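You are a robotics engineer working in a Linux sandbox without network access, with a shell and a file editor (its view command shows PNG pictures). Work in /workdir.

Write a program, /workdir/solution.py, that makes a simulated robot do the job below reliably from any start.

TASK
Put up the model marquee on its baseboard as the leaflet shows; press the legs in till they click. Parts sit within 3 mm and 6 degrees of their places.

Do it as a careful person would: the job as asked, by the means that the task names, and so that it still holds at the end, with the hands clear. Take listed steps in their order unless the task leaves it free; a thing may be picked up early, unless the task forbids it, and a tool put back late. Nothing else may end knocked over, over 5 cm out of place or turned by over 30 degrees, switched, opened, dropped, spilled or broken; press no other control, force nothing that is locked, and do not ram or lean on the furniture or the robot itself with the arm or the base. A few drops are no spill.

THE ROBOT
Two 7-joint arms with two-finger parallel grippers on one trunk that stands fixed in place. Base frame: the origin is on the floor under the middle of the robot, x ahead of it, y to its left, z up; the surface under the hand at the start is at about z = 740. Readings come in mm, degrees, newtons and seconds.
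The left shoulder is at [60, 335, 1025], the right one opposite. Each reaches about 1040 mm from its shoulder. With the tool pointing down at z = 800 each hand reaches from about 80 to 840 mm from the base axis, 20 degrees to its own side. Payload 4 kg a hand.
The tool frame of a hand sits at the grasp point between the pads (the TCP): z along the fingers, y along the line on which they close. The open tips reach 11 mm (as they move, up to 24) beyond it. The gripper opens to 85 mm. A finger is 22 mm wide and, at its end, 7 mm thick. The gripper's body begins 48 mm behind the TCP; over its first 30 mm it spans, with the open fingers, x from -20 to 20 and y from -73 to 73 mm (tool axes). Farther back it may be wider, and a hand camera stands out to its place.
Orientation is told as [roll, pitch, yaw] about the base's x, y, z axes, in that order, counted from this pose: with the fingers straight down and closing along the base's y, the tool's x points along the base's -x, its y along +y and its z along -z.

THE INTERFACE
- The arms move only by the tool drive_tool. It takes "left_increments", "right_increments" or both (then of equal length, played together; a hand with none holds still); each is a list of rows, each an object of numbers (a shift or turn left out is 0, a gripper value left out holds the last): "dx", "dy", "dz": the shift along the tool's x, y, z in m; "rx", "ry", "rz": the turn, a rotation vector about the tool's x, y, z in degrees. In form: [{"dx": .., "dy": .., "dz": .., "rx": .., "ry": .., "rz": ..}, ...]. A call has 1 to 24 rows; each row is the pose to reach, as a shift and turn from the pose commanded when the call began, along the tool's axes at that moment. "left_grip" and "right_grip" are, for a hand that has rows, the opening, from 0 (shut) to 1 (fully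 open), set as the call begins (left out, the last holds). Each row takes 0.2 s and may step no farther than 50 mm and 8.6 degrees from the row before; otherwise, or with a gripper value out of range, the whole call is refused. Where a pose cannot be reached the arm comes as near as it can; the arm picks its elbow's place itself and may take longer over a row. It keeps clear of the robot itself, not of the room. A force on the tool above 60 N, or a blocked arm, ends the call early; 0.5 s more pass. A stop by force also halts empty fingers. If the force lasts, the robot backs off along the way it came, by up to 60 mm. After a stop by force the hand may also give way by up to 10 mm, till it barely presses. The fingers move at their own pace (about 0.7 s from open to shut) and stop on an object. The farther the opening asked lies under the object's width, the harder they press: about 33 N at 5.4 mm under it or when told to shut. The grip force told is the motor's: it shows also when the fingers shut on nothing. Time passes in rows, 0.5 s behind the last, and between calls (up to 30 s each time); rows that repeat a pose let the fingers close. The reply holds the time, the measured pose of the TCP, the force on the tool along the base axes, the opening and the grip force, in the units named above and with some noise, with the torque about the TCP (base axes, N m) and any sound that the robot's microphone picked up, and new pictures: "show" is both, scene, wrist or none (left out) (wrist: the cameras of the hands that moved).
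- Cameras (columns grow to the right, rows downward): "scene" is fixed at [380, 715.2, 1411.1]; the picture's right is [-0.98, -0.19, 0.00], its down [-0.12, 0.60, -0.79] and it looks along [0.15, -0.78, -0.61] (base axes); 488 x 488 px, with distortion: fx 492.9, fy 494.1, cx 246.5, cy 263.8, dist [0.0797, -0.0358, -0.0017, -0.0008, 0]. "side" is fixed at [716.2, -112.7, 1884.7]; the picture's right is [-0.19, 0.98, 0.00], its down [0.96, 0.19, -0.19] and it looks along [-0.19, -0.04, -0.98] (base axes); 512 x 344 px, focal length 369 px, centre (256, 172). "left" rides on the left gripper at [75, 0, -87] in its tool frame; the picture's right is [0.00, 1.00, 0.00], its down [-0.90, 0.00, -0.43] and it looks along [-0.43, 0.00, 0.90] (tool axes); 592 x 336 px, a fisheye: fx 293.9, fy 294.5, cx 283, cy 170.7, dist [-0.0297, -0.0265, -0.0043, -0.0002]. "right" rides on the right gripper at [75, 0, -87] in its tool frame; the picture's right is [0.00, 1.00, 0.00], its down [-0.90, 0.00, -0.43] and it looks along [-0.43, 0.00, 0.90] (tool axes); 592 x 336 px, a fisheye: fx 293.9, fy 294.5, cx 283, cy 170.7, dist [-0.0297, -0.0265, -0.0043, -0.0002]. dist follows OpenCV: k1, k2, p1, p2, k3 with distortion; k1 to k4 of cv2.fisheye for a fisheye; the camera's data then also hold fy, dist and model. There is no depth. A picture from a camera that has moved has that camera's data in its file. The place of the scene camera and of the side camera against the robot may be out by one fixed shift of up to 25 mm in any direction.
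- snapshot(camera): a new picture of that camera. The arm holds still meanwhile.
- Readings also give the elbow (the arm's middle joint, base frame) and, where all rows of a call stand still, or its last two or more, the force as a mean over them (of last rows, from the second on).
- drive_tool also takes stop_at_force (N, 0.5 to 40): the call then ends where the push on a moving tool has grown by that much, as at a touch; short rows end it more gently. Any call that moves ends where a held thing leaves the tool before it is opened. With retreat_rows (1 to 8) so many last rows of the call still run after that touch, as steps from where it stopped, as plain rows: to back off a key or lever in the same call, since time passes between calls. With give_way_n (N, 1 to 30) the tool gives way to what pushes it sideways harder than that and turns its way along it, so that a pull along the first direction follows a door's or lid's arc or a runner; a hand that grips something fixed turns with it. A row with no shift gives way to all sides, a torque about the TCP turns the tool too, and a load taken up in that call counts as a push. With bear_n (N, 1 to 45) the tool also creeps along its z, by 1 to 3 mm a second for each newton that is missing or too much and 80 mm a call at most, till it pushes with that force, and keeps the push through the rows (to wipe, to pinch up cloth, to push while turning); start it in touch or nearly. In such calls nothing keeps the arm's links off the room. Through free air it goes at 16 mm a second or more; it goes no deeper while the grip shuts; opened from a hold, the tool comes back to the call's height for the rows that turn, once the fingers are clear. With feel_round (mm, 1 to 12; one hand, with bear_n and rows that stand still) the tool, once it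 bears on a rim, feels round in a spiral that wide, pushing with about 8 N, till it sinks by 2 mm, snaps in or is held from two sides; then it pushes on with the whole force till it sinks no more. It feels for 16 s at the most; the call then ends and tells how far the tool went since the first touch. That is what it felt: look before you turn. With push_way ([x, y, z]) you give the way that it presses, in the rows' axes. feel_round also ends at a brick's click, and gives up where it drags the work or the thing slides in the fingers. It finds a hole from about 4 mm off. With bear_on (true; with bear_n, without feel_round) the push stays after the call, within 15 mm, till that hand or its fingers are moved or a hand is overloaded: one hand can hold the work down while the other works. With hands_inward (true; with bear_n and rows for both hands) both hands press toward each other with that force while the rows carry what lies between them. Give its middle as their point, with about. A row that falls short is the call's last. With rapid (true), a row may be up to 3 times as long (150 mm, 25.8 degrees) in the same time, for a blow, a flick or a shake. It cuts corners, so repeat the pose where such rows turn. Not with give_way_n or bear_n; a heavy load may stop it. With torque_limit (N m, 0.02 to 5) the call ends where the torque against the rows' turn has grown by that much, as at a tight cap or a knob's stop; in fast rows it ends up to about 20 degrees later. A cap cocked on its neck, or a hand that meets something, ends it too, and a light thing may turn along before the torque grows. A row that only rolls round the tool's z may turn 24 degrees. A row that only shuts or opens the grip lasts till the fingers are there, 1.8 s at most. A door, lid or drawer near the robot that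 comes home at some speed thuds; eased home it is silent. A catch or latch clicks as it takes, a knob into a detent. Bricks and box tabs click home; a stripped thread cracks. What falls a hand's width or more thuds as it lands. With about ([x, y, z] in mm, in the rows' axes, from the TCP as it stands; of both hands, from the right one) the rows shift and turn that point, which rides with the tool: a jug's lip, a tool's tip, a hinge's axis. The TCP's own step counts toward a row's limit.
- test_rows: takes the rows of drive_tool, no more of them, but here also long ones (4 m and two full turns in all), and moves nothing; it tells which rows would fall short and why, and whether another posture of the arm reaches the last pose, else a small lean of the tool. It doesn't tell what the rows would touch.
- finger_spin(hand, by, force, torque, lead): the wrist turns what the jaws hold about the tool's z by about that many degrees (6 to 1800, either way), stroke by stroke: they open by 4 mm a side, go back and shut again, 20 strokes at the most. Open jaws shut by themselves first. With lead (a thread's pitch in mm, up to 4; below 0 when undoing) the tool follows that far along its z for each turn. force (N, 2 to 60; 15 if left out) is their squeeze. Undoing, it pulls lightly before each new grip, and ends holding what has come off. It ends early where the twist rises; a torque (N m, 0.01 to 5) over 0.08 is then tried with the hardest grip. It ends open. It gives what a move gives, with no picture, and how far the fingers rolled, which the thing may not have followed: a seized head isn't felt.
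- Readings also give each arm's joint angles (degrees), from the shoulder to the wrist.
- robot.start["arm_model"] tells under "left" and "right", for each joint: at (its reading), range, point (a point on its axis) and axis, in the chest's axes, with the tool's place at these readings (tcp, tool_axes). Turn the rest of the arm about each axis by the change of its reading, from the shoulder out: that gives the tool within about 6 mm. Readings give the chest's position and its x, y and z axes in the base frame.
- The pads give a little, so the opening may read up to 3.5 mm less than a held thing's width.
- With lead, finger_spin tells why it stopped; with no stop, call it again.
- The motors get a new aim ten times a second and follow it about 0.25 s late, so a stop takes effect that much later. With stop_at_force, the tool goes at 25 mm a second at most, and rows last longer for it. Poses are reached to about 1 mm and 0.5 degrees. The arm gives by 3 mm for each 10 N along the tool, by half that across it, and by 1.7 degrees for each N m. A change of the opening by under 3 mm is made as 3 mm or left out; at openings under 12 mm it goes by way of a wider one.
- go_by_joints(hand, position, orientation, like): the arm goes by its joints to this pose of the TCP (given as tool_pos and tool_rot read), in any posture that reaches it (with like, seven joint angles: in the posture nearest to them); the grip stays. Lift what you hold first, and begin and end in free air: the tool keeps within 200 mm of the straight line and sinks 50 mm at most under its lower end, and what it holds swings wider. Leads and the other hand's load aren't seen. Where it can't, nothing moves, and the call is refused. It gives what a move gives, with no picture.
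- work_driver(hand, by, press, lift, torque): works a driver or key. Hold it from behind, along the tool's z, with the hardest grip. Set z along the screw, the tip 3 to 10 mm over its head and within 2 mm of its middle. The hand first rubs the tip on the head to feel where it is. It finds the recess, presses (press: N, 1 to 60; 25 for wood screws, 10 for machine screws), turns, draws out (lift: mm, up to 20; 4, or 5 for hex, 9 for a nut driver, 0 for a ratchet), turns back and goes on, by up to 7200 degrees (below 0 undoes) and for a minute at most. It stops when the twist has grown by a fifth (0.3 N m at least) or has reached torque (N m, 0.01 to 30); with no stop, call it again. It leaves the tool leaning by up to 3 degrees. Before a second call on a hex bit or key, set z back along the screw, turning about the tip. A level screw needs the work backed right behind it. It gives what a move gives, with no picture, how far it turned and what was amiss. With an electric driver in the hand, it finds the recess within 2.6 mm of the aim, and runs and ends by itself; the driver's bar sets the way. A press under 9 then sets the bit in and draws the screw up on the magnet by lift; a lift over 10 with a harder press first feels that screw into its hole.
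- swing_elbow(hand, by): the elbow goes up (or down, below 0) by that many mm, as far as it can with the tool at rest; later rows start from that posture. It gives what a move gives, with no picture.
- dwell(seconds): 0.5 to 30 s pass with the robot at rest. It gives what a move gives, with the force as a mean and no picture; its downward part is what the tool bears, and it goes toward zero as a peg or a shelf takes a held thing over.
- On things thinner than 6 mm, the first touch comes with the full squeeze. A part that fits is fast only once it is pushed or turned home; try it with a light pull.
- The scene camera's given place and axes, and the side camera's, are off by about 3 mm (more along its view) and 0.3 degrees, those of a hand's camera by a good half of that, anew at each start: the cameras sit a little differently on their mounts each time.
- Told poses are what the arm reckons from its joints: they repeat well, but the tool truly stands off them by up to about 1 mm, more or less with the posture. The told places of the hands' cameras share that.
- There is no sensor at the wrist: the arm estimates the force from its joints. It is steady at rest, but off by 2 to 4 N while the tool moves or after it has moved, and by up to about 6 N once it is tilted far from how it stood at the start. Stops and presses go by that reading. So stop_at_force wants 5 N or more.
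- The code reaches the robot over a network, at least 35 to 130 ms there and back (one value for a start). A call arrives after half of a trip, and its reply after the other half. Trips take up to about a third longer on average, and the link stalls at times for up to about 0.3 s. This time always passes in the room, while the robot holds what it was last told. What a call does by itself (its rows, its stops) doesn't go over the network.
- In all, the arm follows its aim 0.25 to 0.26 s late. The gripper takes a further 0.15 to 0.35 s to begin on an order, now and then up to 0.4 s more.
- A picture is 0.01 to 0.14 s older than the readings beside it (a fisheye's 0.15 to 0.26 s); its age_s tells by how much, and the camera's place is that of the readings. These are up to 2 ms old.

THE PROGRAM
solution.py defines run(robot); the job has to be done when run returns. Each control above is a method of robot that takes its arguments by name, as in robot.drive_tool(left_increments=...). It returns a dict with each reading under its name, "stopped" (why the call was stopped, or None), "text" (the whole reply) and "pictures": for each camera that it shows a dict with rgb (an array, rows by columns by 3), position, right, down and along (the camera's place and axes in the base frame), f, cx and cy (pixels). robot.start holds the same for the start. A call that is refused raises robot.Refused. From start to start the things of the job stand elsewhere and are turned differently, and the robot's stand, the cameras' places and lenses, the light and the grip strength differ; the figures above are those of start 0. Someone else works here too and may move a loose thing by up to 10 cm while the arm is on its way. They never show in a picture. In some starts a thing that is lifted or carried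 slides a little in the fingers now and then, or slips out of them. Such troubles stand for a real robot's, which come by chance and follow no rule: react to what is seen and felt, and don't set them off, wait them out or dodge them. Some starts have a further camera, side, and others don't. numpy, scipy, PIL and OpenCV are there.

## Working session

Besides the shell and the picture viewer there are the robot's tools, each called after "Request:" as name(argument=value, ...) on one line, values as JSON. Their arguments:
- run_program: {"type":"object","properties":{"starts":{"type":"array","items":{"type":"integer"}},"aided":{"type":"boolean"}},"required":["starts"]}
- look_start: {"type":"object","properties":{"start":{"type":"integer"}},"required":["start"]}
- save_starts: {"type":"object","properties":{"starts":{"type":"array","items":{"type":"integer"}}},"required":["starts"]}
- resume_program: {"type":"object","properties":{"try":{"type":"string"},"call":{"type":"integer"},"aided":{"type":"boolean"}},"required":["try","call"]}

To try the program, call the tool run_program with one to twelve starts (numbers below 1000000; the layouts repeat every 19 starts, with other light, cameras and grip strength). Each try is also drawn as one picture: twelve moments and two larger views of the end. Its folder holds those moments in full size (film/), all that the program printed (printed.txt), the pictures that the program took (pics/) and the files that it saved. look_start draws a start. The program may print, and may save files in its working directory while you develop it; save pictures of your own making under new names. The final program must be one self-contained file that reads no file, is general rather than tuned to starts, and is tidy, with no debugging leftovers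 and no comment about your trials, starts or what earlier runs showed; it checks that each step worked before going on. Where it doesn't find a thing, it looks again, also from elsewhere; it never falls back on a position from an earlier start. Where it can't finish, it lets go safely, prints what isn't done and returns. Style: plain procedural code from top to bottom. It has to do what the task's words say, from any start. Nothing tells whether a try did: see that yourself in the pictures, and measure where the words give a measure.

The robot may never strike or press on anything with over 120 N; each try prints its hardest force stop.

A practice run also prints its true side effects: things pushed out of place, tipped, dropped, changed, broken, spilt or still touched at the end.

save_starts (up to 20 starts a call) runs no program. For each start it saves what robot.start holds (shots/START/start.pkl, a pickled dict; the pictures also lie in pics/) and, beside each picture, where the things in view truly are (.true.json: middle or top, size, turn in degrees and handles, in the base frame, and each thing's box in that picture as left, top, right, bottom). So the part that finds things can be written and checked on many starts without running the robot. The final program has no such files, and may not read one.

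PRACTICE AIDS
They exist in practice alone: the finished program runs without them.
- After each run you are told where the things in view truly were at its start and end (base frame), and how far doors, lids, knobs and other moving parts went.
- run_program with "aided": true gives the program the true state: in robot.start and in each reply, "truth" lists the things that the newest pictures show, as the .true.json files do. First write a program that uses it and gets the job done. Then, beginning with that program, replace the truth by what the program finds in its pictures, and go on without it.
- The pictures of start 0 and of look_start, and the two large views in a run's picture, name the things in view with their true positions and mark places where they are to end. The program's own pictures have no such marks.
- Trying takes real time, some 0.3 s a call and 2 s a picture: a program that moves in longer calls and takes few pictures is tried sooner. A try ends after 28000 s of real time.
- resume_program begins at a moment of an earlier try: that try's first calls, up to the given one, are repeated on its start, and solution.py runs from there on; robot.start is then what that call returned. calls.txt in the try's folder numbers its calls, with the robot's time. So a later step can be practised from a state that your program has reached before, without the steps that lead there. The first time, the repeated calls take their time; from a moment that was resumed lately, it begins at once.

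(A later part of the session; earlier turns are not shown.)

```bash
cd /workdir; cat src/a_geom* src/b_shapes* src/c_vision*
```

```text
"""Puts up the model marquee: legs, trusses, rails, finials and roof bays, in the leaflet's order.

Lengths are in mm and angles in degrees. A pose is a 4 x 4 matrix in the base frame.
"""
import collections
import contextlib
import dataclasses
import functools
import itertools

import cv2
import numpy as np
from scipy.ndimage import gaussian_filter, map_coordinates
from scipy.spatial import ConvexHull, KDTree
from scipy.spatial.transform import Rotation

HANDS = ("left", "right")
SIDE = {"left": 1, "right": -1}
OTHER = {"left": "right", "right": "left"}
UP = np.array([0.0, 0.0, 1.0])
FINGERS_DOWN = np.diag([-1.0, 1.0, -1.0, 1.0])
TABLE_Z = 740.0
FULL_OPENING = 85.0
CLEARANCE = 22.0
MOVED_BY = 100.0
UPPER_ARM, FOREARM, WRIST_TO_TCP = 420.8, 314.4, 309.5
ELBOW_OUT = np.radians(25)
CHANCE = np.random.default_rng(0)

state = {}


@dataclasses.dataclass(eq=False)
class Thing:
    """Something in the room. It may ride on a rack or the board, and fill a seat of the marquee."""
    kind: str
    shape: dict
    pose: np.ndarray
    on: object = None
    seat: object = None


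@dataclasses.dataclass(eq=False)
class Grasp:
    """The tool's pose on a part, the part's width between the pads, and the opening to come and go with."""
    pose: np.ndarray
    width: float
    opening: int
    use: str
    cost: float


class Trouble(Exception):
    """A step did not work."""


# ---------------------------------------------------------------- poses

def shift(x=0.0, y=0.0, z=0.0):
    pose = np.eye(4)
    pose[:3, 3] = x, y, z
    return pose


def turn(axes, angles):
    pose = np.eye(4)
    pose[:3, :3] = Rotation.from_euler(axes, angles, degrees=True).as_matrix()
    return pose


def upright(x, y, z, yaw=0.0):
    return shift(x, y, z) @ turn("z", yaw)


def raised(pose, height):
    return shift(0, 0, height) @ pose


def inverse(pose):
    return np.linalg.inv(pose)


def carry_points(pose, points):
    return np.asarray(points, float) @ pose[:3, :3].T + pose[:3, 3]


def unit(vectors):
    return vectors / np.maximum(np.linalg.norm(vectors, axis=-1, keepdims=True), 1e-9)


def yaw_of(pose):
    return np.degrees(np.arctan2(pose[1, 0], pose[0, 0]))


def tilt_of(pose):
    return np.degrees(np.arccos(np.clip(pose[2, 2], -1, 1)))


def step_pose(step):
    """The pose of a step: a shift and a rotation vector."""
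    pose = shift(*step[:3])
    pose[:3, :3] = Rotation.from_rotvec(step[3:], degrees=True).as_matrix()
    return pose


def step_between(start, end):
    """The step from one pose to another, along the axes of the first."""
    change = inverse(start) @ end
    return np.r_[change[:3, 3], Rotation.from_matrix(change[:3, :3]).as_rotvec(degrees=True)]


def gap_between(start, end):
    step = step_between(start, end)
    return np.linalg.norm(step[:3]), np.linalg.norm(step[3:])


# ---------------------------------------------------------------- shapes

def segment(start, end, first, second):
    """Edge samples: rows of a point, its tangent and the normals of the two faces that meet."""
    start, end = np.asarray(start, float), np.asarray(end, float)
    count = int(np.clip(np.linalg.norm(end - start) / 2.5, 2, 50))
    points = start + np.outer((np.arange(count) + 0.5) / count, end - start)
    return np.c_[points, np.tile(np.r_[unit(end - start), first, second], (count, 1))]


def round_of(count):
    angles = (np.arange(count) + 0.5) * 2 * np.pi / count
    return np.c_[np.cos(angles), np.sin(angles), np.zeros(count)]


def circle(centre, radius, face, wall):
    out = round_of(int(12 + 2 * radius))
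    faces = np.tile(face * UP, (len(out), 1))
    return np.c_[centre + radius * out, np.cross(UP, out), faces, out if wall else faces]


def planes_of(corners):
    return np.unique(ConvexHull(corners).equations.round(5), axis=0)


def solid(corners):
    corners = np.array(corners, float)
    planes = planes_of(corners)
    touching = np.abs(corners @ planes[:, :3].T + planes[:, 3]) < 0.01
    edges = []
    for a, b in itertools.combinations(range(len(planes)), 2):
        ends = corners[touching[:, a] & touching[:, b]]
        if len(ends) == 2:
            edges.append(segment(*ends, planes[a, :3], planes[b, :3]))
    return {"hulls": [planes], "corners": [corners], "edges": edges}


def box(xs, ys, zs):
    return solid(list(itertools.product(xs, ys, zs)))


def rod(x, y, radius, low, high, rims=(-1, 1)):
    corners = np.vstack([[x, y, z] + radius * round_of(12) for z in (low, high)])
    edges = [circle([x, y, high if face > 0 else low], radius, face, True) for face in rims]
    return {"hulls": [planes_of(corners)], "corners": [corners], "edges": edges,
            "rods": [(x, y, radius, low, high)]}


def ball(x, y, z, radius):
    corners = np.vstack([[x, y, z + radius * np.sin(a)] + radius * np.cos(a) * round_of(8)
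                         for a in np.radians([-80, -40, 0, 40, 80])])
    return {"hulls": [planes_of(corners)], "corners": [corners], "balls": [(x, y, z, radius)]}


def hole(x, y, z, radius, face=1):
    return {"edges": [circle([x, y, z], radius, face, False)]}


def grid_of(xs, ys, zs):
    return np.stack(np.meshgrid(xs, ys, zs, indexing="ij"), axis=-1).reshape(-1, 3).astype(float)


def skin_of(corners, planes):
    points = grid_of(*(np.arange(low + 0.1, high, 7) for low, high in zip(corners.min(0), corners.max(0))))
    return points[inside([planes], points) & ~inside([planes], points, -7)]


def core_of(shape):
    """Points spread at random through a shape, a little under its skin."""
    points = CHANCE.uniform(shape["skin"].min(axis=0), shape["skin"].max(axis=0), (20000, 3))
    return points[inside(shape["hulls"], points, -0.8)][:600]


def inside(hulls, points, margin=0.0):
    return np.any([(points @ h[:, :3].T + h[:, 3]).max(axis=1) < margin for h in hulls], axis=0)


def shape_of(pieces):
    """Joins pieces into one shape, without the edges where two of them lie flush."""
    shape = {key: [item for piece in pieces for item in piece.get(key, [])]
             for key in ("hulls", "corners", "edges", "rods", "balls")}
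    edges = np.vstack(shape["edges"])
    points, first, second = edges[:, :3], edges[:, 6:9], edges[:, 9:]
    flush = inside(shape["hulls"], points + 0.3 * first - 0.1 * second)
    flush |= inside(shape["hulls"], points + 0.3 * second - 0.1 * first)
    flush &= ~inside(shape["hulls"], points + 0.1 * first + 0.1 * second)
    shape["edges"] = edges[~flush]
    shape["skin"] = np.vstack([points, *shape["corners"], *map(skin_of, shape["corners"], shape["hulls"])])
    shape["core"] = core_of(shape)
    shape["middle"] = (shape["skin"].min(axis=0) + shape["skin"].max(axis=0)) / 2
    shape["bounds"] = [(c.mean(axis=0), np.linalg.norm(c - c.mean(axis=0), axis=1).max())
                       for c in shape["corners"]]
    return shape


def pin(x, y, radius, low, high):
    return [rod(x, y, radius, low, high - radius, rims=(-1,)), ball(x, y, high - 0.8 * radius, 0.8 * radius)]


def slab(half_width, section):
    """A solid that reaches as far to both sides along x, with a convex section in y and z."""
    return solid([(x, y, z) for x in (-half_width, half_width) for y, z in section])


@functools.lru_cache(maxsize=None)
def gripper_shape(opening):
    """The hand in its tool frame, a little larger than it is."""
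    half = opening / 2
    tip = np.sqrt(57.15 ** 2 - (half - 5) ** 2) - 32.5
    pieces = [box((-32, 32), (-40, 40), (-100, -63)), rod(0, 0, 47, -310, -85),
              box((-60, -30), (-18, 18), (-145, -90)), box((30, 90), (-50, 50), (-200, -150)),
              box((40, 102), (-20, 20), (-125, -90))]
    for side in (-1, 1):
        pad = [(half - 0.3, tip), (half + 8.5, tip), (half + 8.5, tip - 40), (half - 0.3, tip - 40)]
        back = [(half + 2, tip - 10), (half + 15, tip - 16), (half + 17, tip - 48), (half + 2, tip - 48)]
        inner = [(half + 1, tip - 46), (half + 16, tip - 46), (22, -80), (5, -74)]
        outer = [(half + 12, tip - 45), (half + 33, tip - 45), (max(69, half + 33), -68), (69, -95), (20, -85)]
        for width, section in ((11, pad), (10, back), (20, inner), (14.5, outer)):
            pieces.append(slab(width, [(side * y, z) for y, z in section]))
    return shape_of(pieces)


def pads_shape():
    """The edges of the wide open pads, in the tool frame."""
    edges = []
    for side in (-1, 1):
        y, face = side * 43.3, np.array([0, -side, 0])
        edges += [segment((-11.5, y, -24), (-11.5, y, 8), face, face),
                  segment((11.5, y, -24), (11.5, y, 2), face, face),
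                  segment((-8, y, 11.5), (7, y, 11.5), face, face)]
    return {"edges": np.vstack(edges), "hulls": [], "bounds": [], "rods": [], "balls": [], "middle": np.zeros(3)}


def board_shape():
    lawn = [(-143, -98, LAWN_Z), (143, -98, LAWN_Z), (143, 98, LAWN_Z), (-143, 98, LAWN_Z)]
    pieces = [box((-149.3, 149.3), (-104.3, 104.3), (0, LAWN_Z)),
              {"edges": [segment(lawn[k - 1], lawn[k], UP, UP) for k in range(4)]}]
    for x, y in itertools.product(FRAME_XS, EAVE_YS):
        pieces += [rod(x, y, 9.75, LAWN_Z, 34), hole(x, y, 33.9, 5.2)]
    return shape_of(pieces)


def truss_shape():
    pieces = [box((-5.8, 5.8), (-6, 6), (21, 62)), box((-70, 70), (-6, 6), (15, 22))] + pin(0, 0, 2.25, 62, 84)
    for side in (-1, 1):
        rafter = [(67.8, 24.2), (5.5, 58.2), (1.6, 51), (63.9, 17)]
        pieces += [solid([(side * x, y, z) for x, z in rafter for y in (-6, 6)]), rod(side * 75, 0, 7.2, 0, 22)]
        pieces += pin(side * 75, 0, 2.25, 22, 34)
    return shape_of(pieces)


def rail_shape():
    holes = [hole(x, 0, 5 + 5 * face, 2.9, face) for x in FRAME_XS for face in (-1, 1)]
    return shape_of([box((-127, 127), (-6.5, 6.5), (0, 10))] + holes)


def bay_shape():
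    pieces = [box((-23.5, 23.5), (-7, 7), (63, 80)), box((-48.2, 48.2), (-7.7, 7.7), (61, 63.5))]
    for side in (-1, 1):
        slope = unit(np.array([0, side * 42.5, 79.7]))
        stripes = [segment((x, side * 7.7, 63.5), (x, side * 87.4, 21), slope, slope)
                   for x in 13.75 * np.arange(-2.5, 3)]
        pieces += [slab(48.2, [(side * 7.7, 63.5), (side * 87.4, 21), (side * 87.4, 18.5), (side * 7.7, 61)]),
                   box((-48.2, 48.2), (side * 85, side * 87.4), (3, 21)), {"edges": stripes}]
    return shape_of(pieces)


def table_shape(corners):
    return shape_of([solid([(x, y, z) for x, y in corners for z in (-5, 0)])])


FRAME_XS = (-115, 0, 115)
EAVE_YS = (-75, 75)
LAWN_Z = 18.6
ROUND = ("leg", "finial")
SHAPES = {
    "board": board_shape(),
    "leg": shape_of([rod(0, 0, 5, 0, 96)] + pin(0, 0, 2.95, 96, 108)),
    "truss": truss_shape(),
    "rail": rail_shape(),
    "finial": shape_of([rod(0, 0, 6.7, 0, 13.5), rod(0, 0, 3, 13.5, 17, rims=()), ball(0, 0, 22.7, 7.5)]),
    "bay": bay_shape(),
    "leg rack": shape_of([box((-75, 75), (-47, 47), (0, 29.5))]),
    "truss rack": shape_of([box((-90, 90), (-75, 75), (0, 10))]),
    "rail rack": shape_of([box((-85, 85), (-50, 50), (0, 4))]
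                          + [box((x - 5, x + 5), (-48, 48), (4, 15)) for x in (-70, 70)]),
    "leaflet": shape_of([slab(210, [(0, 0), (0, 6), (148, 263), (190, 0)])]),
}


# ---------------------------------------------------------------- pictures

CLOTH_RGB = np.array([88, 140, 128])


def told_camera(picture):
    camera = shift(*picture["position"])
    camera[:3, :3] = Rotation.from_matrix(np.c_[picture["right"], picture["down"], picture["along"]]).as_matrix()
    return camera


def balanced(rgb):
    """A picture from 0 to about 1, with its light balanced on the table's cloth, the most blue-green thing in it."""
    red, green, blue = np.log(cv2.GaussianBlur(rgb, (0, 0), 3) + 10).transpose(2, 0, 1)
    teal = (green + blue) / 2 - red
    lit = green > np.median(green) - 0.5
    cloth = lit & (teal > np.percentile(teal[lit], 96) - 0.2)
    return rgb * np.float32(CLOTH_RGB / 255 / (np.median(rgb[cloth], axis=0) + 1))


def view_of(picture, hand, tool, screens):
    """A hand camera's picture with all that is needed to measure in it."""
    rgb = cv2.GaussianBlur(np.asarray(picture["rgb"], np.float32), (0, 0), 0.6)
    grey = rgb.mean(axis=2, keepdims=True)
    vivid = 0.6 * grey + 1.5 * (rgb - grey)
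    level = cv2.GaussianBlur(grey, (0, 0), 4)[..., None] + 30
    slopes = [cv2.Scharr(vivid, -1, *way, scale=1 / 32) / level for way in ((1, 0), (0, 1))]
    brightest = np.maximum(0.9 * np.percentile(rgb[..., :2], 99.5, axis=(0, 1)), 180)
    return {"hand": hand, "tool": tool, "screens": screens, "rgb": balanced(rgb), "slopes": slopes,
            "glare": np.all(rgb[..., :2] > brightest, axis=2), "dist": np.asarray(picture["dist"], float),
            "focal": np.array([picture["f"], picture["fy"]]), "centre": np.array([picture["cx"], picture["cy"]])}


def camera_of(view):
    return view["tool"] @ state["mount"][view["hand"]]


def project(view, points):
    camera = camera_of(view)
    local = (np.asarray(points, float) - camera[:3, 3]) @ camera[:3, :3]
    across = np.maximum(np.hypot(local[..., 0], local[..., 1]), 1e-9)
    angles = np.minimum(np.arctan2(across, local[..., 2]), 1.3)
    radii = angles * np.polyval(np.r_[view["dist"][::-1], 1], angles ** 2)
    return view["centre"] + view["focal"] * local[..., :2] * (radii / across)[..., None]


def in_picture(view, pixels, margin=4):
    rows, columns = view["rgb"].shape[:2]
    framed = np.all((pixels > margin) & (pixels < [columns - 1 - margin, rows - 1 - margin]), axis=-1)
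    return framed & (np.linalg.norm((pixels - view["centre"]) / view["focal"], axis=-1) < 0.92)


def sample(image, pixels):
    """The image's values at a table of pixels."""
    return cv2.remap(image, pixels.astype(np.float32), None, cv2.INTER_LINEAR)


def first_hits(eye, ways, bodies):
    """How far rays from an eye go till they meet one of some bodies, and which one that is."""
    lengths, met = np.full(len(ways), 1e4), np.full(len(ways), -1)
    for number, body in enumerate(bodies):
        start, local = carry_points(inverse(body.pose), eye), ways @ body.pose[:3, :3]
        for planes, (middle, radius) in zip(body.shape["hulls"], body.shape["bounds"]):
            offset = middle - start
            near = np.flatnonzero((local @ offset) ** 2 > offset @ offset - radius ** 2)
            if len(near):
                rates = local[near] @ planes[:, :3].T + 1e-9
                meets = -(planes[:, :3] @ start + planes[:, 3] + 0.15) / rates
                enter = np.where(rates < 0, meets, 0).max(axis=1)
                leave = np.where(rates > 0, meets, 1e4).min(axis=1)
                hit = (0 < enter) & (enter < np.minimum(leave, lengths[near]))
                lengths[near[hit]], met[near[hit]] = enter[hit], number
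    return lengths, met


def outline(shape, eye):
    """Points and tangents of the edges and contours that face an eye, in the shape's frame."""
    edges = shape["edges"]
    sight = unit(eye - edges[:, :3])
    facing = np.maximum((sight * edges[:, 6:9]).sum(axis=1), (sight * edges[:, 9:]).sum(axis=1))
    found = [edges[facing > 0.12, :6]]
    for x, y, radius, low, high in shape["rods"]:
        away = np.array([eye[0] - x, eye[1] - y, 0])
        distance = np.linalg.norm(away)
        count = int((high - low) * distance / np.hypot(distance, eye[2] - high) / 1.2)
        if distance > 1.5 * radius and count:
            lean = radius / distance
            heights = low + (np.arange(count) + 0.5) / count * (high - low)
            for side in (-1, 1):
                out = lean * unit(away) + side * np.sqrt(1 - lean ** 2) * np.cross(UP, unit(away))
                points = [x, y, 0] + radius * out + np.outer(heights, UP)
                found.append(np.c_[points, np.tile(UP, (count, 1))])
    for *middle, radius in shape["balls"]:
        way = unit(eye - middle)
        first = unit(np.cross(way, [0.6, 0.8, 0]))
        out = round_of(int(12 + 3 * radius)) @ [first, np.cross(way, first), way]
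        found.append(np.c_[middle + radius * out, np.cross(way, out)])
    return np.vstack(found)


def seen_edges(view, bodies):
    """The bodies' edge points that a view shows, with their pixels and their normals there."""
    eye = camera_of(view)[:3, 3]
    outlines = [(body.pose, outline(body.shape, carry_points(inverse(body.pose), eye))) for body in bodies]
    points = np.vstack([carry_points(pose, edges[:, :3]) for pose, edges in outlines])
    tangents = np.vstack([edges[:, 3:] @ pose[:3, :3].T for pose, edges in outlines])
    keep = in_picture(view, project(view, points))
    sight = points[keep] - eye
    lengths, _ = first_hits(eye, unit(sight), {*bodies, *view["screens"], *state["things"]})
    keep[keep] = lengths > np.linalg.norm(sight, axis=1)
    points, tangents = points[keep], tangents[keep]
    pixels = project(view, points)
    along = unit(project(view, points + 0.1 * tangents) - pixels)
    return points, pixels, np.c_[-along[:, 1], along[:, 0]]


def edge_offsets(view, pixels, normals, reach):
    """How far along each normal the picture's likeliest edge lies, and how clear it is."""
    steps = np.arange(-reach - 1, reach + 1.1, 0.5)
    spots = pixels[:, None] + steps[:, None] * normals[:, None]
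    du, dv = (sample(slope, spots) for slope in view["slopes"])
    nu, nv = normals[:, 0, None, None], normals[:, 1, None, None]
    across = np.linalg.norm(du * nu + dv * nv, axis=2)
    along = np.linalg.norm(dv * nu - du * nv, axis=2)[:, 2:-2]
    across = (across[:, :-2] + 2 * across[:, 1:-1] + across[:, 2:]) / 4
    before, here, after = across[:, :-2], across[:, 1:-1], across[:, 2:]
    clear = here ** 2 / (here ** 2 + 0.05 ** 2) * ((here >= before) & (here > after) & (here > 1.5 * along))
    best = np.argmax(clear * here ** 0.3 * np.exp(-(steps[2:-2] / reach) ** 2), axis=1)
    pick = np.arange(len(pixels)), best
    bend = np.minimum(before[pick] - 2 * here[pick] + after[pick], -1e-9)
    return steps[2:-2][best] + np.clip(0.25 * (before[pick] - after[pick]) / bend, -0.5, 0.5), clear[pick]


def levers(pose, points, pulls):
    """How a step of a pose moves edge points along their normals in the picture."""
    arms, pulls = carry_points(inverse(pose), points), pulls @ pose[:3, :3]
    return np.c_[pulls, np.radians(np.cross(arms, pulls))]


def edge_terms(view, bodies, reach):
    """The bodies' edge points, their pixels per mm, their offsets from the picture and their weights."""
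    points, pixels, normals = seen_edges(view, bodies)
    if not len(points):
        return points, points, np.zeros(0), np.zeros(0)
    offsets, clear = edge_offsets(view, pixels, normals, reach)
    pulls = np.stack([((project(view, points + 0.1 * way) - pixels) * normals).sum(axis=1) / 0.1
                      for way in np.eye(3)], axis=1)
    return points, pulls, offsets, clear / (1 + (offsets / (0.45 * reach)) ** 2) ** 2


def middle_of(body):
    return carry_points(body.pose, body.shape["middle"])


def move(bodies, change):
    for body in bodies:
        body.pose = change @ body.pose


def fit(bodies, views, spread, reaches=(4, 3, 2, 1.5, 1.5), about=None):
    """Moves bodies as one onto the pictures' edges, and gives the share of their edges that these bear
    out. The spread tells how freely they shift and turn about a pose, else about the first's middle."""
    start = now = shift(*middle_of(bodies[0])) if about is None else about
    stiffness = 1 / np.maximum(spread, 1e-3) ** 2
    for reach in reaches:
        terms = [edge_terms(view, bodies, reach) for view in views]
        points, pulls, offsets, weights = (np.concatenate(column) for column in zip(*terms))
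        rows = levers(now, points, pulls)
        weighted = rows.T * weights / (0.5 * reach) ** 2
        pull = weighted @ offsets + stiffness * step_between(now, start)
        before, now = now, now @ step_pose(np.linalg.solve(weighted @ rows + np.diag(stiffness), pull))
        move(bodies, now @ inverse(before))
    return weights.sum() / (len(weights) + 5)


def steps_within(*limits, stride=1.0):
    """All steps on a grid, up to a limit for each of the three shifts and the three turns."""
    return np.array(list(itertools.product(*(np.arange(-(limit // stride), limit // stride + 1) * stride
                                             for limit in limits))))


def line_up(bodies, views, steps, about=None):
    """Moves bodies by that one of some steps which lays their edges best along the pictures' edges."""
    about = shift(*middle_of(bodies[0])) if about is None else about
    turns, scores = Rotation.from_rotvec(steps[:, 3:], degrees=True).as_matrix(), np.zeros(len(steps))
    for view in views:
        points, _, normals = seen_edges(view, bodies)
        points, normals = points[::len(points) // 250 + 1], normals[::len(points) // 250 + 1]
        if len(points):
            du, dv = view["slopes"]
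            uu, vv, uv = (du * du).sum(axis=2), (dv * dv).sum(axis=2), (du * dv).sum(axis=2)
            field = cv2.GaussianBlur(np.dstack([uu - vv, 2 * uv]) / (uu + vv + 0.07 ** 2)[..., None], (0, 0), 1)
            moved = carry_points(inverse(about), points) @ turns.transpose(0, 2, 1) + steps[:, None, :3]
            wanted = np.c_[normals[:, 0] ** 2 - normals[:, 1] ** 2, 2 * normals[:, 0] * normals[:, 1]]
            scores += (sample(field, project(view, carry_points(about, moved))) * wanted).sum(axis=(1, 2))
    if scores.max() > 0:
        move(bodies, about @ step_pose(steps[scores.argmax()]) @ inverse(about))


def calibrate_on_pads(hand, views):
    """Shifts a hand's camera so that the open pads show where they are."""
    pads = Thing("pads", pads_shape(), np.eye(4))
    views = [dict(view, tool=np.eye(4), screens=[]) for view in views if view["hand"] == hand]
    line_up([pads], views, steps_within(7, 7, 7, 0, 0, 0))
    fit([pads], views, (3, 3, 3, 0, 0, 0), (4, 3, 2, 2))
    state["mount"][hand] = inverse(pads.pose) @ state["mount"][hand]


def calibrate_on_board(board, views):
    """Turns each camera about its pads so that the board shows in one place from all sides."""
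    stiffness, pull = np.diag(np.r_[[0.3] * 6, 10, 10, 5, 0.01, 0.01, 5] ** -2), np.zeros(12)
    guess = board.pose
    for view in views:
        line_up([board], [view], steps_within(9, 9, 0, 0, 0, 2))
        share = fit([board], [view], (3, 3, 3, 0.3, 0.3, 1))
        points, pulls, _, weights = edge_terms(view, [board], 1.5)
        offsets = ((points - carry_points(guess @ inverse(board.pose), points)) * pulls).sum(axis=1)
        turns = [-levers(view["tool"], points, pulls)[:, 3:] * (hand == view["hand"]) for hand in HANDS]
        rows = np.hstack(turns + [levers(guess, points, pulls)])
        weighted = rows.T * weights * (share > 0.3) / 20
        stiffness, pull, board.pose = stiffness + weighted @ rows, pull + weighted @ offsets, guess
    answer = np.linalg.solve(stiffness, pull)
    board.pose = guess @ step_pose(answer[6:])
    for hand, angles in zip(HANDS, answer.reshape(4, 3)):
        state["mount"][hand] = step_pose(np.r_[0, 0, 0, angles]) @ state["mount"][hand]
```

```bash
cd /workdir; cat src/d_find.py src/d_hunt.py
```

```text
# ---------------------------------------------------------------- finding things

def ring_of(half_x, half_y, z):
    return np.vstack([grid_of((-half_x, half_x), np.linspace(-half_y, half_y, 5)[1:-1], [z]),
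                      grid_of(np.linspace(-half_x, half_x, 5)[1:-1], (-half_y, half_y), [z])])


def on_slopes(xs):
    return np.vstack([grid_of(xs, (-30, 30), [52]), grid_of(xs, (-72, 72), [29])])


CELL = 2.5
FARTHEST = 920
MAP_CORNER = np.array([100.0, -900.0])
MAP_SIZE = np.array([440, 720])
COLOURS = {  # hue from and to, saturation from and to, least brightness
    "cloth": (135, 205, 0.16, 1, 0.1), "lawn": (80, 120, 0.3, 1, 0.2), "red": (-25, 16, 0.33, 1, 0.2),
    "tan": (17, 78, 0.2, 1, 0.2), "white": (-60, 300, 0, 0.26, 0.62),
}
LOOKS = {  # the colours that show at points on and around each kind of thing
    "board": [("lawn", grid_of(np.linspace(-135, 135, 5), (-91, -40, 40, 91), [18])),
              ("cloth", ring_of(160, 115, 10))],
    "leaflet": [("white", grid_of(np.linspace(-200, 200, 12), [6], [16])),
                ("cloth", grid_of(np.linspace(-200, 200, 12), [-8], [3])),
                ("cloth", grid_of((-222, 222), (0, 5), [3]))],
    "leg rack": [("pale", grid_of((-68, -25, 25, 68), (-40, 0, 40), [29])), ("cloth", ring_of(88, 60, 18))],
    "truss rack": [("white", np.vstack([grid_of((-x, x), (-55, 0, 55), [z]) for x, z in ((17, 52), (58, 29))])),
                   ("pale", grid_of((-84, 84), (-68, -27, 27, 68), [10])), ("cloth", ring_of(102, 90, 10))],
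    "rail rack": [("pale", grid_of((-122, -108, -95, 0, 95, 108, 122), (-33, 0, 33), [25])),
                  ("cloth", ring_of(138, 62, 18))],
    "bay": [("red", on_slopes((-41, -14, 14, 41))), ("white", on_slopes((-27.5, 0, 27.5)))],
    "finial": [("tan", grid_of((-3, 0, 3), (-3, 0, 3), [23])), ("cloth", 18 * round_of(12) + 18 * UP)],
}
CONTENTS = {  # what each rack holds, and where
    "leg rack": ("leg", grid_of((-50, 0, 50), (-25, 25), [6])),
    "truss rack": ("truss", grid_of([0], (-55, 0, 55), [10])),
    "rail rack": ("rail", grid_of([0], (-33, 0, 33), [15])),
}
COUNTS = {"board": 1, "bay": 2, "leaflet": 1, "rail rack": 1, "truss rack": 1, "leg rack": 1, "finial": 3}


def table_z():
    return state["table"].pose[2, 3]


def things_of(kind):
    return [thing for thing in state["things"] if thing.kind == kind]


def with_riders(thing):
    return [thing] + [other for other in state["things"] if other.on is thing]


def lose(bodies):
    """Books a thing, with those that ride on it, as one that has to be looked for."""
    state["things"] = [thing for thing in state["things"] if thing not in bodies]
    bodies[0].on = bodies[0].seat = None
    state["lost"].append(bodies)


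def cells_of(points):
    cells = np.clip(np.round((points[..., :2] - MAP_CORNER) / CELL).astype(int), 0, MAP_SIZE - 1)
    return cells[..., 0], cells[..., 1]


def map_points(z):
    xs, ys = MAP_CORNER[:, None, None] + CELL * np.indices(MAP_SIZE)
    return np.stack([xs, ys, np.full(MAP_SIZE, z)], axis=-1)


def colour_mask(view, colour):
    """Where a view shows a colour. What is overexposed counts as white."""
    if colour == "pale":
        return np.maximum(colour_mask(view, "tan"), colour_mask(view, "white"))
    hsv = cv2.cvtColor(view["rgb"], cv2.COLOR_RGB2HSV)
    hsv[..., 0] = (hsv[..., 0] + 60) % 360 - 60
    low_hue, high_hue, low, high, dark = COLOURS[colour]
    mask = cv2.inRange(hsv, (low_hue, low, dark), (high_hue, high, 9)) > 0
    return np.float32(np.where(view["glare"], colour == "white", mask))


def cover_of(view, bodies):
    """Where in a view some bodies are."""
    cover = np.zeros(view["rgb"].shape[:2], np.float32)
    camera = camera_of(view)
    for body in bodies:
        for corners in body.shape["corners"]:
            corners = carry_points(body.pose, corners)
            if len(corners) <= 8:
                corners = np.linspace(corners[:, None], corners, 5).reshape(-1, 3)
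            corners = corners[unit(corners - camera[:3, 3]) @ camera[:3, 2] > 0.2]
            if len(corners):
                cv2.fillConvexPoly(cover, cv2.convexHull(project(view, corners).round().astype(np.int32)), 1)
    return cv2.dilate(cover, np.ones((5, 5)))


def colour_map(views, covers, colour, z):
    """How much of a colour the views show at each cell of the map, at a height. What they hide is cloth."""
    points = map_points(z)
    weight = np.full(MAP_SIZE, 1e-4, np.float32)
    total = weight * (colour == "cloth")
    for view, cover in zip(views, covers):
        pixels = project(view, points)
        free = in_picture(view, pixels) * (1 - sample(cover, pixels))
        seen = free * unit(camera_of(view)[:3, 3] - points)[..., 2] ** 6
        total += seen * sample(colour_mask(view, colour), pixels)
        weight += seen
    return total / weight


def likely_poses(kind, views, count):
    """The poses on the table at which the views' colours are most like a kind of thing."""
    covers = [cover_of(view, view["screens"] + state["things"]) for view in views]
    maps = {(colour, z): np.pad(colour_map(views, covers, colour, table_z() + z), 100)
            for colour, points in LOOKS[kind] for z in set(points[:, 2])}
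    best, best_yaw = np.zeros(MAP_SIZE), np.zeros(MAP_SIZE)
    for yaw in range(-180, 0, 180 if kind == "finial" else 4):
        score = 1
        for colour, points in LOOKS[kind]:
            cells = 100 + np.round(carry_points(turn("z", yaw), points)[:, :2] / CELL).astype(int)
            score = score * sum(maps[colour, z][i:i + MAP_SIZE[0], j:j + MAP_SIZE[1]]
                                for (i, j), z in zip(cells, points[:, 2])) / len(points)
        best_yaw[score > best] = yaw
        best = np.maximum(best, score)
    best **= 1 / len(LOOKS[kind])
    places, found = map_points(table_z()), []
    best[places[..., 0] > FARTHEST] = 0
    while len(found) < count and best.max() > 0.7:
        cell = np.unravel_index(best.argmax(), best.shape)
        found.append((best[cell], upright(*places[cell], best_yaw[cell])))
        best[np.linalg.norm(places - places[cell], axis=2) < (14 if kind == "finial" else 80)] = 0
    return found


def shown(view, bodies):
    """How much a view shows of some bodies."""
    points = seen_edges(view, bodies)[0]
    return (1 / np.linalg.norm(points - camera_of(view)[:3, 3], axis=1)).sum()


def best_views(views, bodies):
    return sorted(views, key=lambda view: shown(view, bodies))[-2:]


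def place_on_table(bodies, views, doubt=0):
    """Slides bodies along the table to where the views show them, by a few mm more than their place is in doubt.
    Gives the share of edges borne out."""
    if doubt:
        line_up(bodies, views, steps_within(doubt, doubt, 0, 0, 0, doubt / 2, stride=2))
    line_up(bodies, views, steps_within(6, 6, 0, 0, 0, 3))
    return fit(bodies, views, (4, 4, 0.7, 0.12, 0.12, 2), (3, 3, 2, 1.5, 1.5))


def find(kind, views):
    """Adds to the known things those of a kind that are missing and that the views show."""
    missing, found = COUNTS[kind] - len(things_of(kind)), []
    for likeness, pose in likely_poses(kind, views, missing + 3) if missing else []:
        bodies = [Thing(kind, SHAPES[kind], pose)]
        if kind in CONTENTS:
            part, places = CONTENTS[kind]
            bodies += [Thing(part, SHAPES[part], pose @ shift(*place), bodies[0]) for place in places]
        share = place_on_table(bodies, best_views(views, bodies), 12 * (kind in CONTENTS))
        found.append((likeness ** 3 * share, bodies))
    dbg("find", kind, np.array([pair[0] for pair in found]))
    for merit, bodies in sorted(found, key=lambda pair: -pair[0])[:missing]:
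        if merit > 0.12:
            state["things"] += bodies


def find_table(views):
    """Takes the table's outline from the largest stretch of cloth."""
    points = map_points(table_z())
    cloth = sum(in_picture(view, project(view, points)) * sample(colour_mask(view, "cloth"), project(view, points))
                for view in views)
    cloth = cv2.morphologyEx(np.uint8(cloth > 0.5), cv2.MORPH_OPEN, np.ones((13, 13)))
    border = max(cv2.findContours(cloth, cv2.RETR_EXTERNAL, cv2.CHAIN_APPROX_SIMPLE)[0], key=cv2.contourArea)
    state["table"].shape = table_shape(MAP_CORNER + CELL * cv2.boxPoints(cv2.minAreaRect(border))[:, ::-1])


# ---------------------------------------------------------------- finding what has fallen or been moved

PAINTS = {"table": 0, "board": 1, "trim": 2, "leg": 3, "truss": 3, "rail": 4, "finial": 5, "bay": 6,
          "leg rack": 7, "truss rack": 7, "rail rack": 7, "leaflet": 8, "hand": 9, "room": 9}
PALETTE = (40, 40, 16)
UNSEEN, ABSENT, FOUND = 0.35, 0.28, 0.1
RESTS = {  # how a part can rest on a level surface, other than standing
    "leg": shift(54, 0, 5) @ turn("y", -90), "finial": shift(15, 0, 6.7) @ turn("y", -88),
    "truss": upright(42, 0, 7.4, -90) @ turn("x", 91), "rail": shift(0, 5, 6.5) @ turn("x", 90),
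    "bay": shift(40, 0, 48.2) @ turn("y", -90),
}
LEVEL, FREE = np.array([1, 1, 0, 0, 0, 1]), np.ones(6)


def colours_at(view, points):
    """The cells of the palette that a view shows in the way of some points."""
    columns, rows = project(view, points).round().astype(int).T
    red, green, blue = np.log(view["rgb"][rows, columns] + 0.05).T
    cells = np.array([20 + 14 * (red - green), 25 + 14 * (blue - green), 14 + 1.7 * (red + green + blue)])
    return np.ravel_multi_index(cells.astype(int), PALETTE, mode="clip")


def paints_at(view, points, bodies):
    """The paint of the first body in the way of each of some points, and its distance from the camera."""
    eye = camera_of(view)[:3, 3]
    lengths, met = first_hits(eye, unit(points - eye), bodies)
    paints = np.array([PAINTS[body.kind] for body in bodies] + [PAINTS["room"]])[met]
    for board in things_of("board"):
        spots = carry_points(inverse(board.pose), eye + lengths[:, None] * unit(points - eye))
        off_lawn = np.any(np.abs(spots - LAWN_Z * UP) > (141, 96, 1), axis=1)
        paints[off_lawn & (paints == PAINTS["board"])] = PAINTS["trim"]
    return paints, lengths


def learn_palettes(views):
    """Notes the colours in which each paint shows in this light."""
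    bodies = state["things"] + [state["table"]]
    points = np.vstack([carry_points(body.pose, body.shape["core"]) for body in bodies])
    counts = np.zeros((PAINTS["room"] + 1, np.prod(PALETTE)))
    for view in views:
        seen = points[in_picture(view, project(view, points))]
        np.add.at(counts, (paints_at(view, seen, bodies + view["screens"])[0], colours_at(view, seen)), 1)
    shares = (counts / (counts.sum(axis=1, keepdims=True) + 1)).reshape(-1, *PALETTE)
    state["palettes"] = gaussian_filter(shares, (0, 0.8, 0.8, 1.2)).reshape(counts.shape)


def support(views, points, bodies):
    """From 0 to 1, how far the colours seen at some points speak for some bodies and not for what is behind."""
    own = state["palettes"][[PAINTS[body.kind] for body in bodies]].max(axis=0)
    votes = np.full((len(views), len(points)), UNSEEN, np.float32)
    for view, vote in zip(views, votes):
        others = [body for body in view["screens"] + state["things"] + [state["table"]] if body not in bodies]
        pixels = project(view, points)
        seen = np.flatnonzero(in_picture(view, pixels))
        _, first, back = np.unique(pixels[seen].round() @ (1, 10000), return_index=True, return_inverse=True)
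        colours, (paints, lengths) = colours_at(view, points[seen[first]]), paints_at(view, points[seen[first]], others)
        behind = np.where(paints == PAINTS["room"], own[colours], state["palettes"][paints, colours])
        odds = (own[colours] + 1e-5) / (own[colours] + behind + 3e-5)
        in_front = np.linalg.norm(points[seen] - camera_of(view)[:3, 3], axis=1) < lengths[back] + 1
        vote[seen] = np.where(in_front, odds[back], UNSEEN)
    return votes.mean(axis=0)


def core_points(bodies):
    return np.vstack([carry_points(body.pose, body.shape["core"][:120 if body is bodies[0] else 20])
                      for body in bodies])


def presence(bodies, views):
    return support(views, core_points(bodies), bodies).mean()


def is_gone(thing, views):
    """Whether the views show the background where a thing should be. That cannot be told of a standing leg."""
    return (thing.kind != "leg" or tilt_of(thing.pose) > 60) and presence([thing], views) < ABSENT


def climb(bodies, axes, volume, freedom):
    """Moves bodies to where they fill the most of a volume's support, by trial from many starts."""
    about = shift(*middle_of(bodies[0]))
    points, corner, cell = core_points(bodies) - about[:3, 3], [axis[0] for axis in axes], axes[0][1] - axes[0][0]
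    odds = volume.astype(float) ** 14
    if not freedom[2]:
        odds = odds * (np.abs(axes[2] - about[2, 3]) < cell) + 1e-30
    places = np.unravel_index(CHANCE.choice(odds.size, 1600, p=odds.ravel() / odds.sum()), odds.shape)
    steps = np.c_[corner + cell * np.transpose(places) - about[:3, 3], CHANCE.uniform(-180, 180, (1600, 3))]
    scores = np.zeros(len(steps))
    for size in np.geomspace(25, 0.7, 150):
        tries = (steps + size * CHANCE.normal(size=steps.shape) * CHANCE.random((len(steps), 1))) * freedom
        turns = Rotation.from_rotvec(tries[:, 3:], degrees=True).as_matrix()
        moved = points @ turns.transpose(0, 2, 1) + tries[:, None, :3] + about[:3, 3]
        filled = map_coordinates(volume, ((moved - corner) / cell).T, order=1).mean(axis=0)
        steps, scores = np.where((filled >= scores)[:, None], tries, steps), np.maximum(filled, scores)
        best = np.argsort(-scores)[:max(60, int(0.97 * len(steps)))]
        steps, scores = steps[best], scores[best]
    move(bodies, about @ step_pose(steps[0]) @ inverse(about))


def turned_over(part, angle=180):
    """The part's pose once it is turned about the x axis through its centre."""
    centre = part.shape["core"].mean(axis=0)[2] if part.kind == "leg" else part.shape["middle"][2]
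    return part.pose @ shift(0, 0, centre) @ turn("x", angle) @ shift(0, 0, -centre)


def plainest_pose(part, views):
    """Of the poses that look alike, the one with a leg's brass pin at the right end, a rail's top up and y level."""
    pose = part.pose
    if part.kind == "leg" and tilt_of(pose) > 20:
        brass, pin_line = [Thing("finial", {}, pose)], grid_of([0], [0], range(99, 106))
        pose = max(pose, turned_over(part), key=lambda way: support(views, carry_points(way, pin_line), brass).sum())
    if part.kind == "rail" and tilt_of(pose) > 90:
        pose = turned_over(part)
    return pose @ turn("z", np.degrees(np.arctan2(pose[2, 1], pose[2, 0]))) if part.kind in ROUND else pose


def free_holes():
    """The poses of a leg in those holes of its rack and of the board that hold none."""
    holes = [rack.pose @ shift(*place) for rack in things_of("leg rack") for place in CONTENTS["leg rack"][1]]
    holes += [board.pose @ shift(*place) for board in things_of("board") for place in grid_of(FRAME_XS, EAVE_YS, [18])]
    return [pose for pose in holes if all(gap_between(pose, leg.pose)[0] > 8 for leg in things_of("leg"))]


def guesses_for(bodies, views, centre):
    """Poses around a point at which the views' colours fit some bodies, each with the ways it is free in.
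    A rack or the board is taken to be turned by less than a quarter turn."""
    first, before = bodies[0], bodies[0].pose
    axes = [np.arange(-200, 200, 3.5) + centre[0], np.arange(-200, 200, 3.5) + centre[1],
            np.arange(table_z() - 1, centre[2] + 130, 3.5)]
    volume = support(views, grid_of(*axes), bodies).reshape([len(axis) for axis in axes])
    guesses = [(before, LEVEL)]
    if first.kind not in RESTS:
        climb(bodies, axes, volume, LEVEL)
        return guesses + [(first.pose @ turn("z", 180 * (gap_between(before, first.pose)[1] > 90)), LEVEL)]
    starts = [(raised(rest, table_z() + level), LEVEL) for rest in (np.eye(4), RESTS[first.kind])
              for level in (0, LAWN_Z)]
    for first.pose, freedom in starts + [(np.eye(4), FREE)] * 3:
        climb(bodies, axes, volume, freedom)
        guesses.append((first.pose, freedom))
        if first.kind in ROUND and tilt_of(first.pose) > 1:
            guesses.append((turned_over(first), freedom))
        if first.kind == "rail" and freedom is FREE:
            guesses += [(turned_over(first, roll), FREE) for roll in range(30, 180, 30)]
    return guesses


def hunt(bodies, views, centre):
    """The merit and the pose of the best find of a lost thing in some views around a point.
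    A standing leg mirrors its surroundings, so it is told by its edges alone."""
    first, before, finds = bodies[0], bodies[0].pose, [(0, bodies[0].pose)]
    for pose, freedom in guesses_for(bodies, views, centre):
        move(bodies, pose @ inverse(first.pose))
        if presence(bodies, views) > 0.45:
            if first.kind in RESTS:
                share = fit(bodies, views, 0.5 + 4 * freedom, (5, 4, 3, 2, 2, 1.5))
                trust = np.sqrt(share * (0.8 if freedom is FREE else 1))
            else:
                trust = 2 * place_on_table(bodies, views, 26) - 0.3
            finds.append((max(trust, 0) * (presence(bodies, views) - 0.45), first.pose))
    for first.pose in free_holes() + [before] if first.kind == "leg" else []:
        if np.linalg.norm((middle_of(first) - centre)[:2]) < 200:
            finds.append((fit([first], views, (0.7, 0.7, 0.5, 1, 1, 1)) - 0.17, first.pose))
    merit, pose = max(finds, key=lambda find: find[0])
    move(bodies, pose @ inverse(first.pose))
    pose = plainest_pose(first, views)
    move(bodies, before @ inverse(first.pose))
    return merit, pose
```

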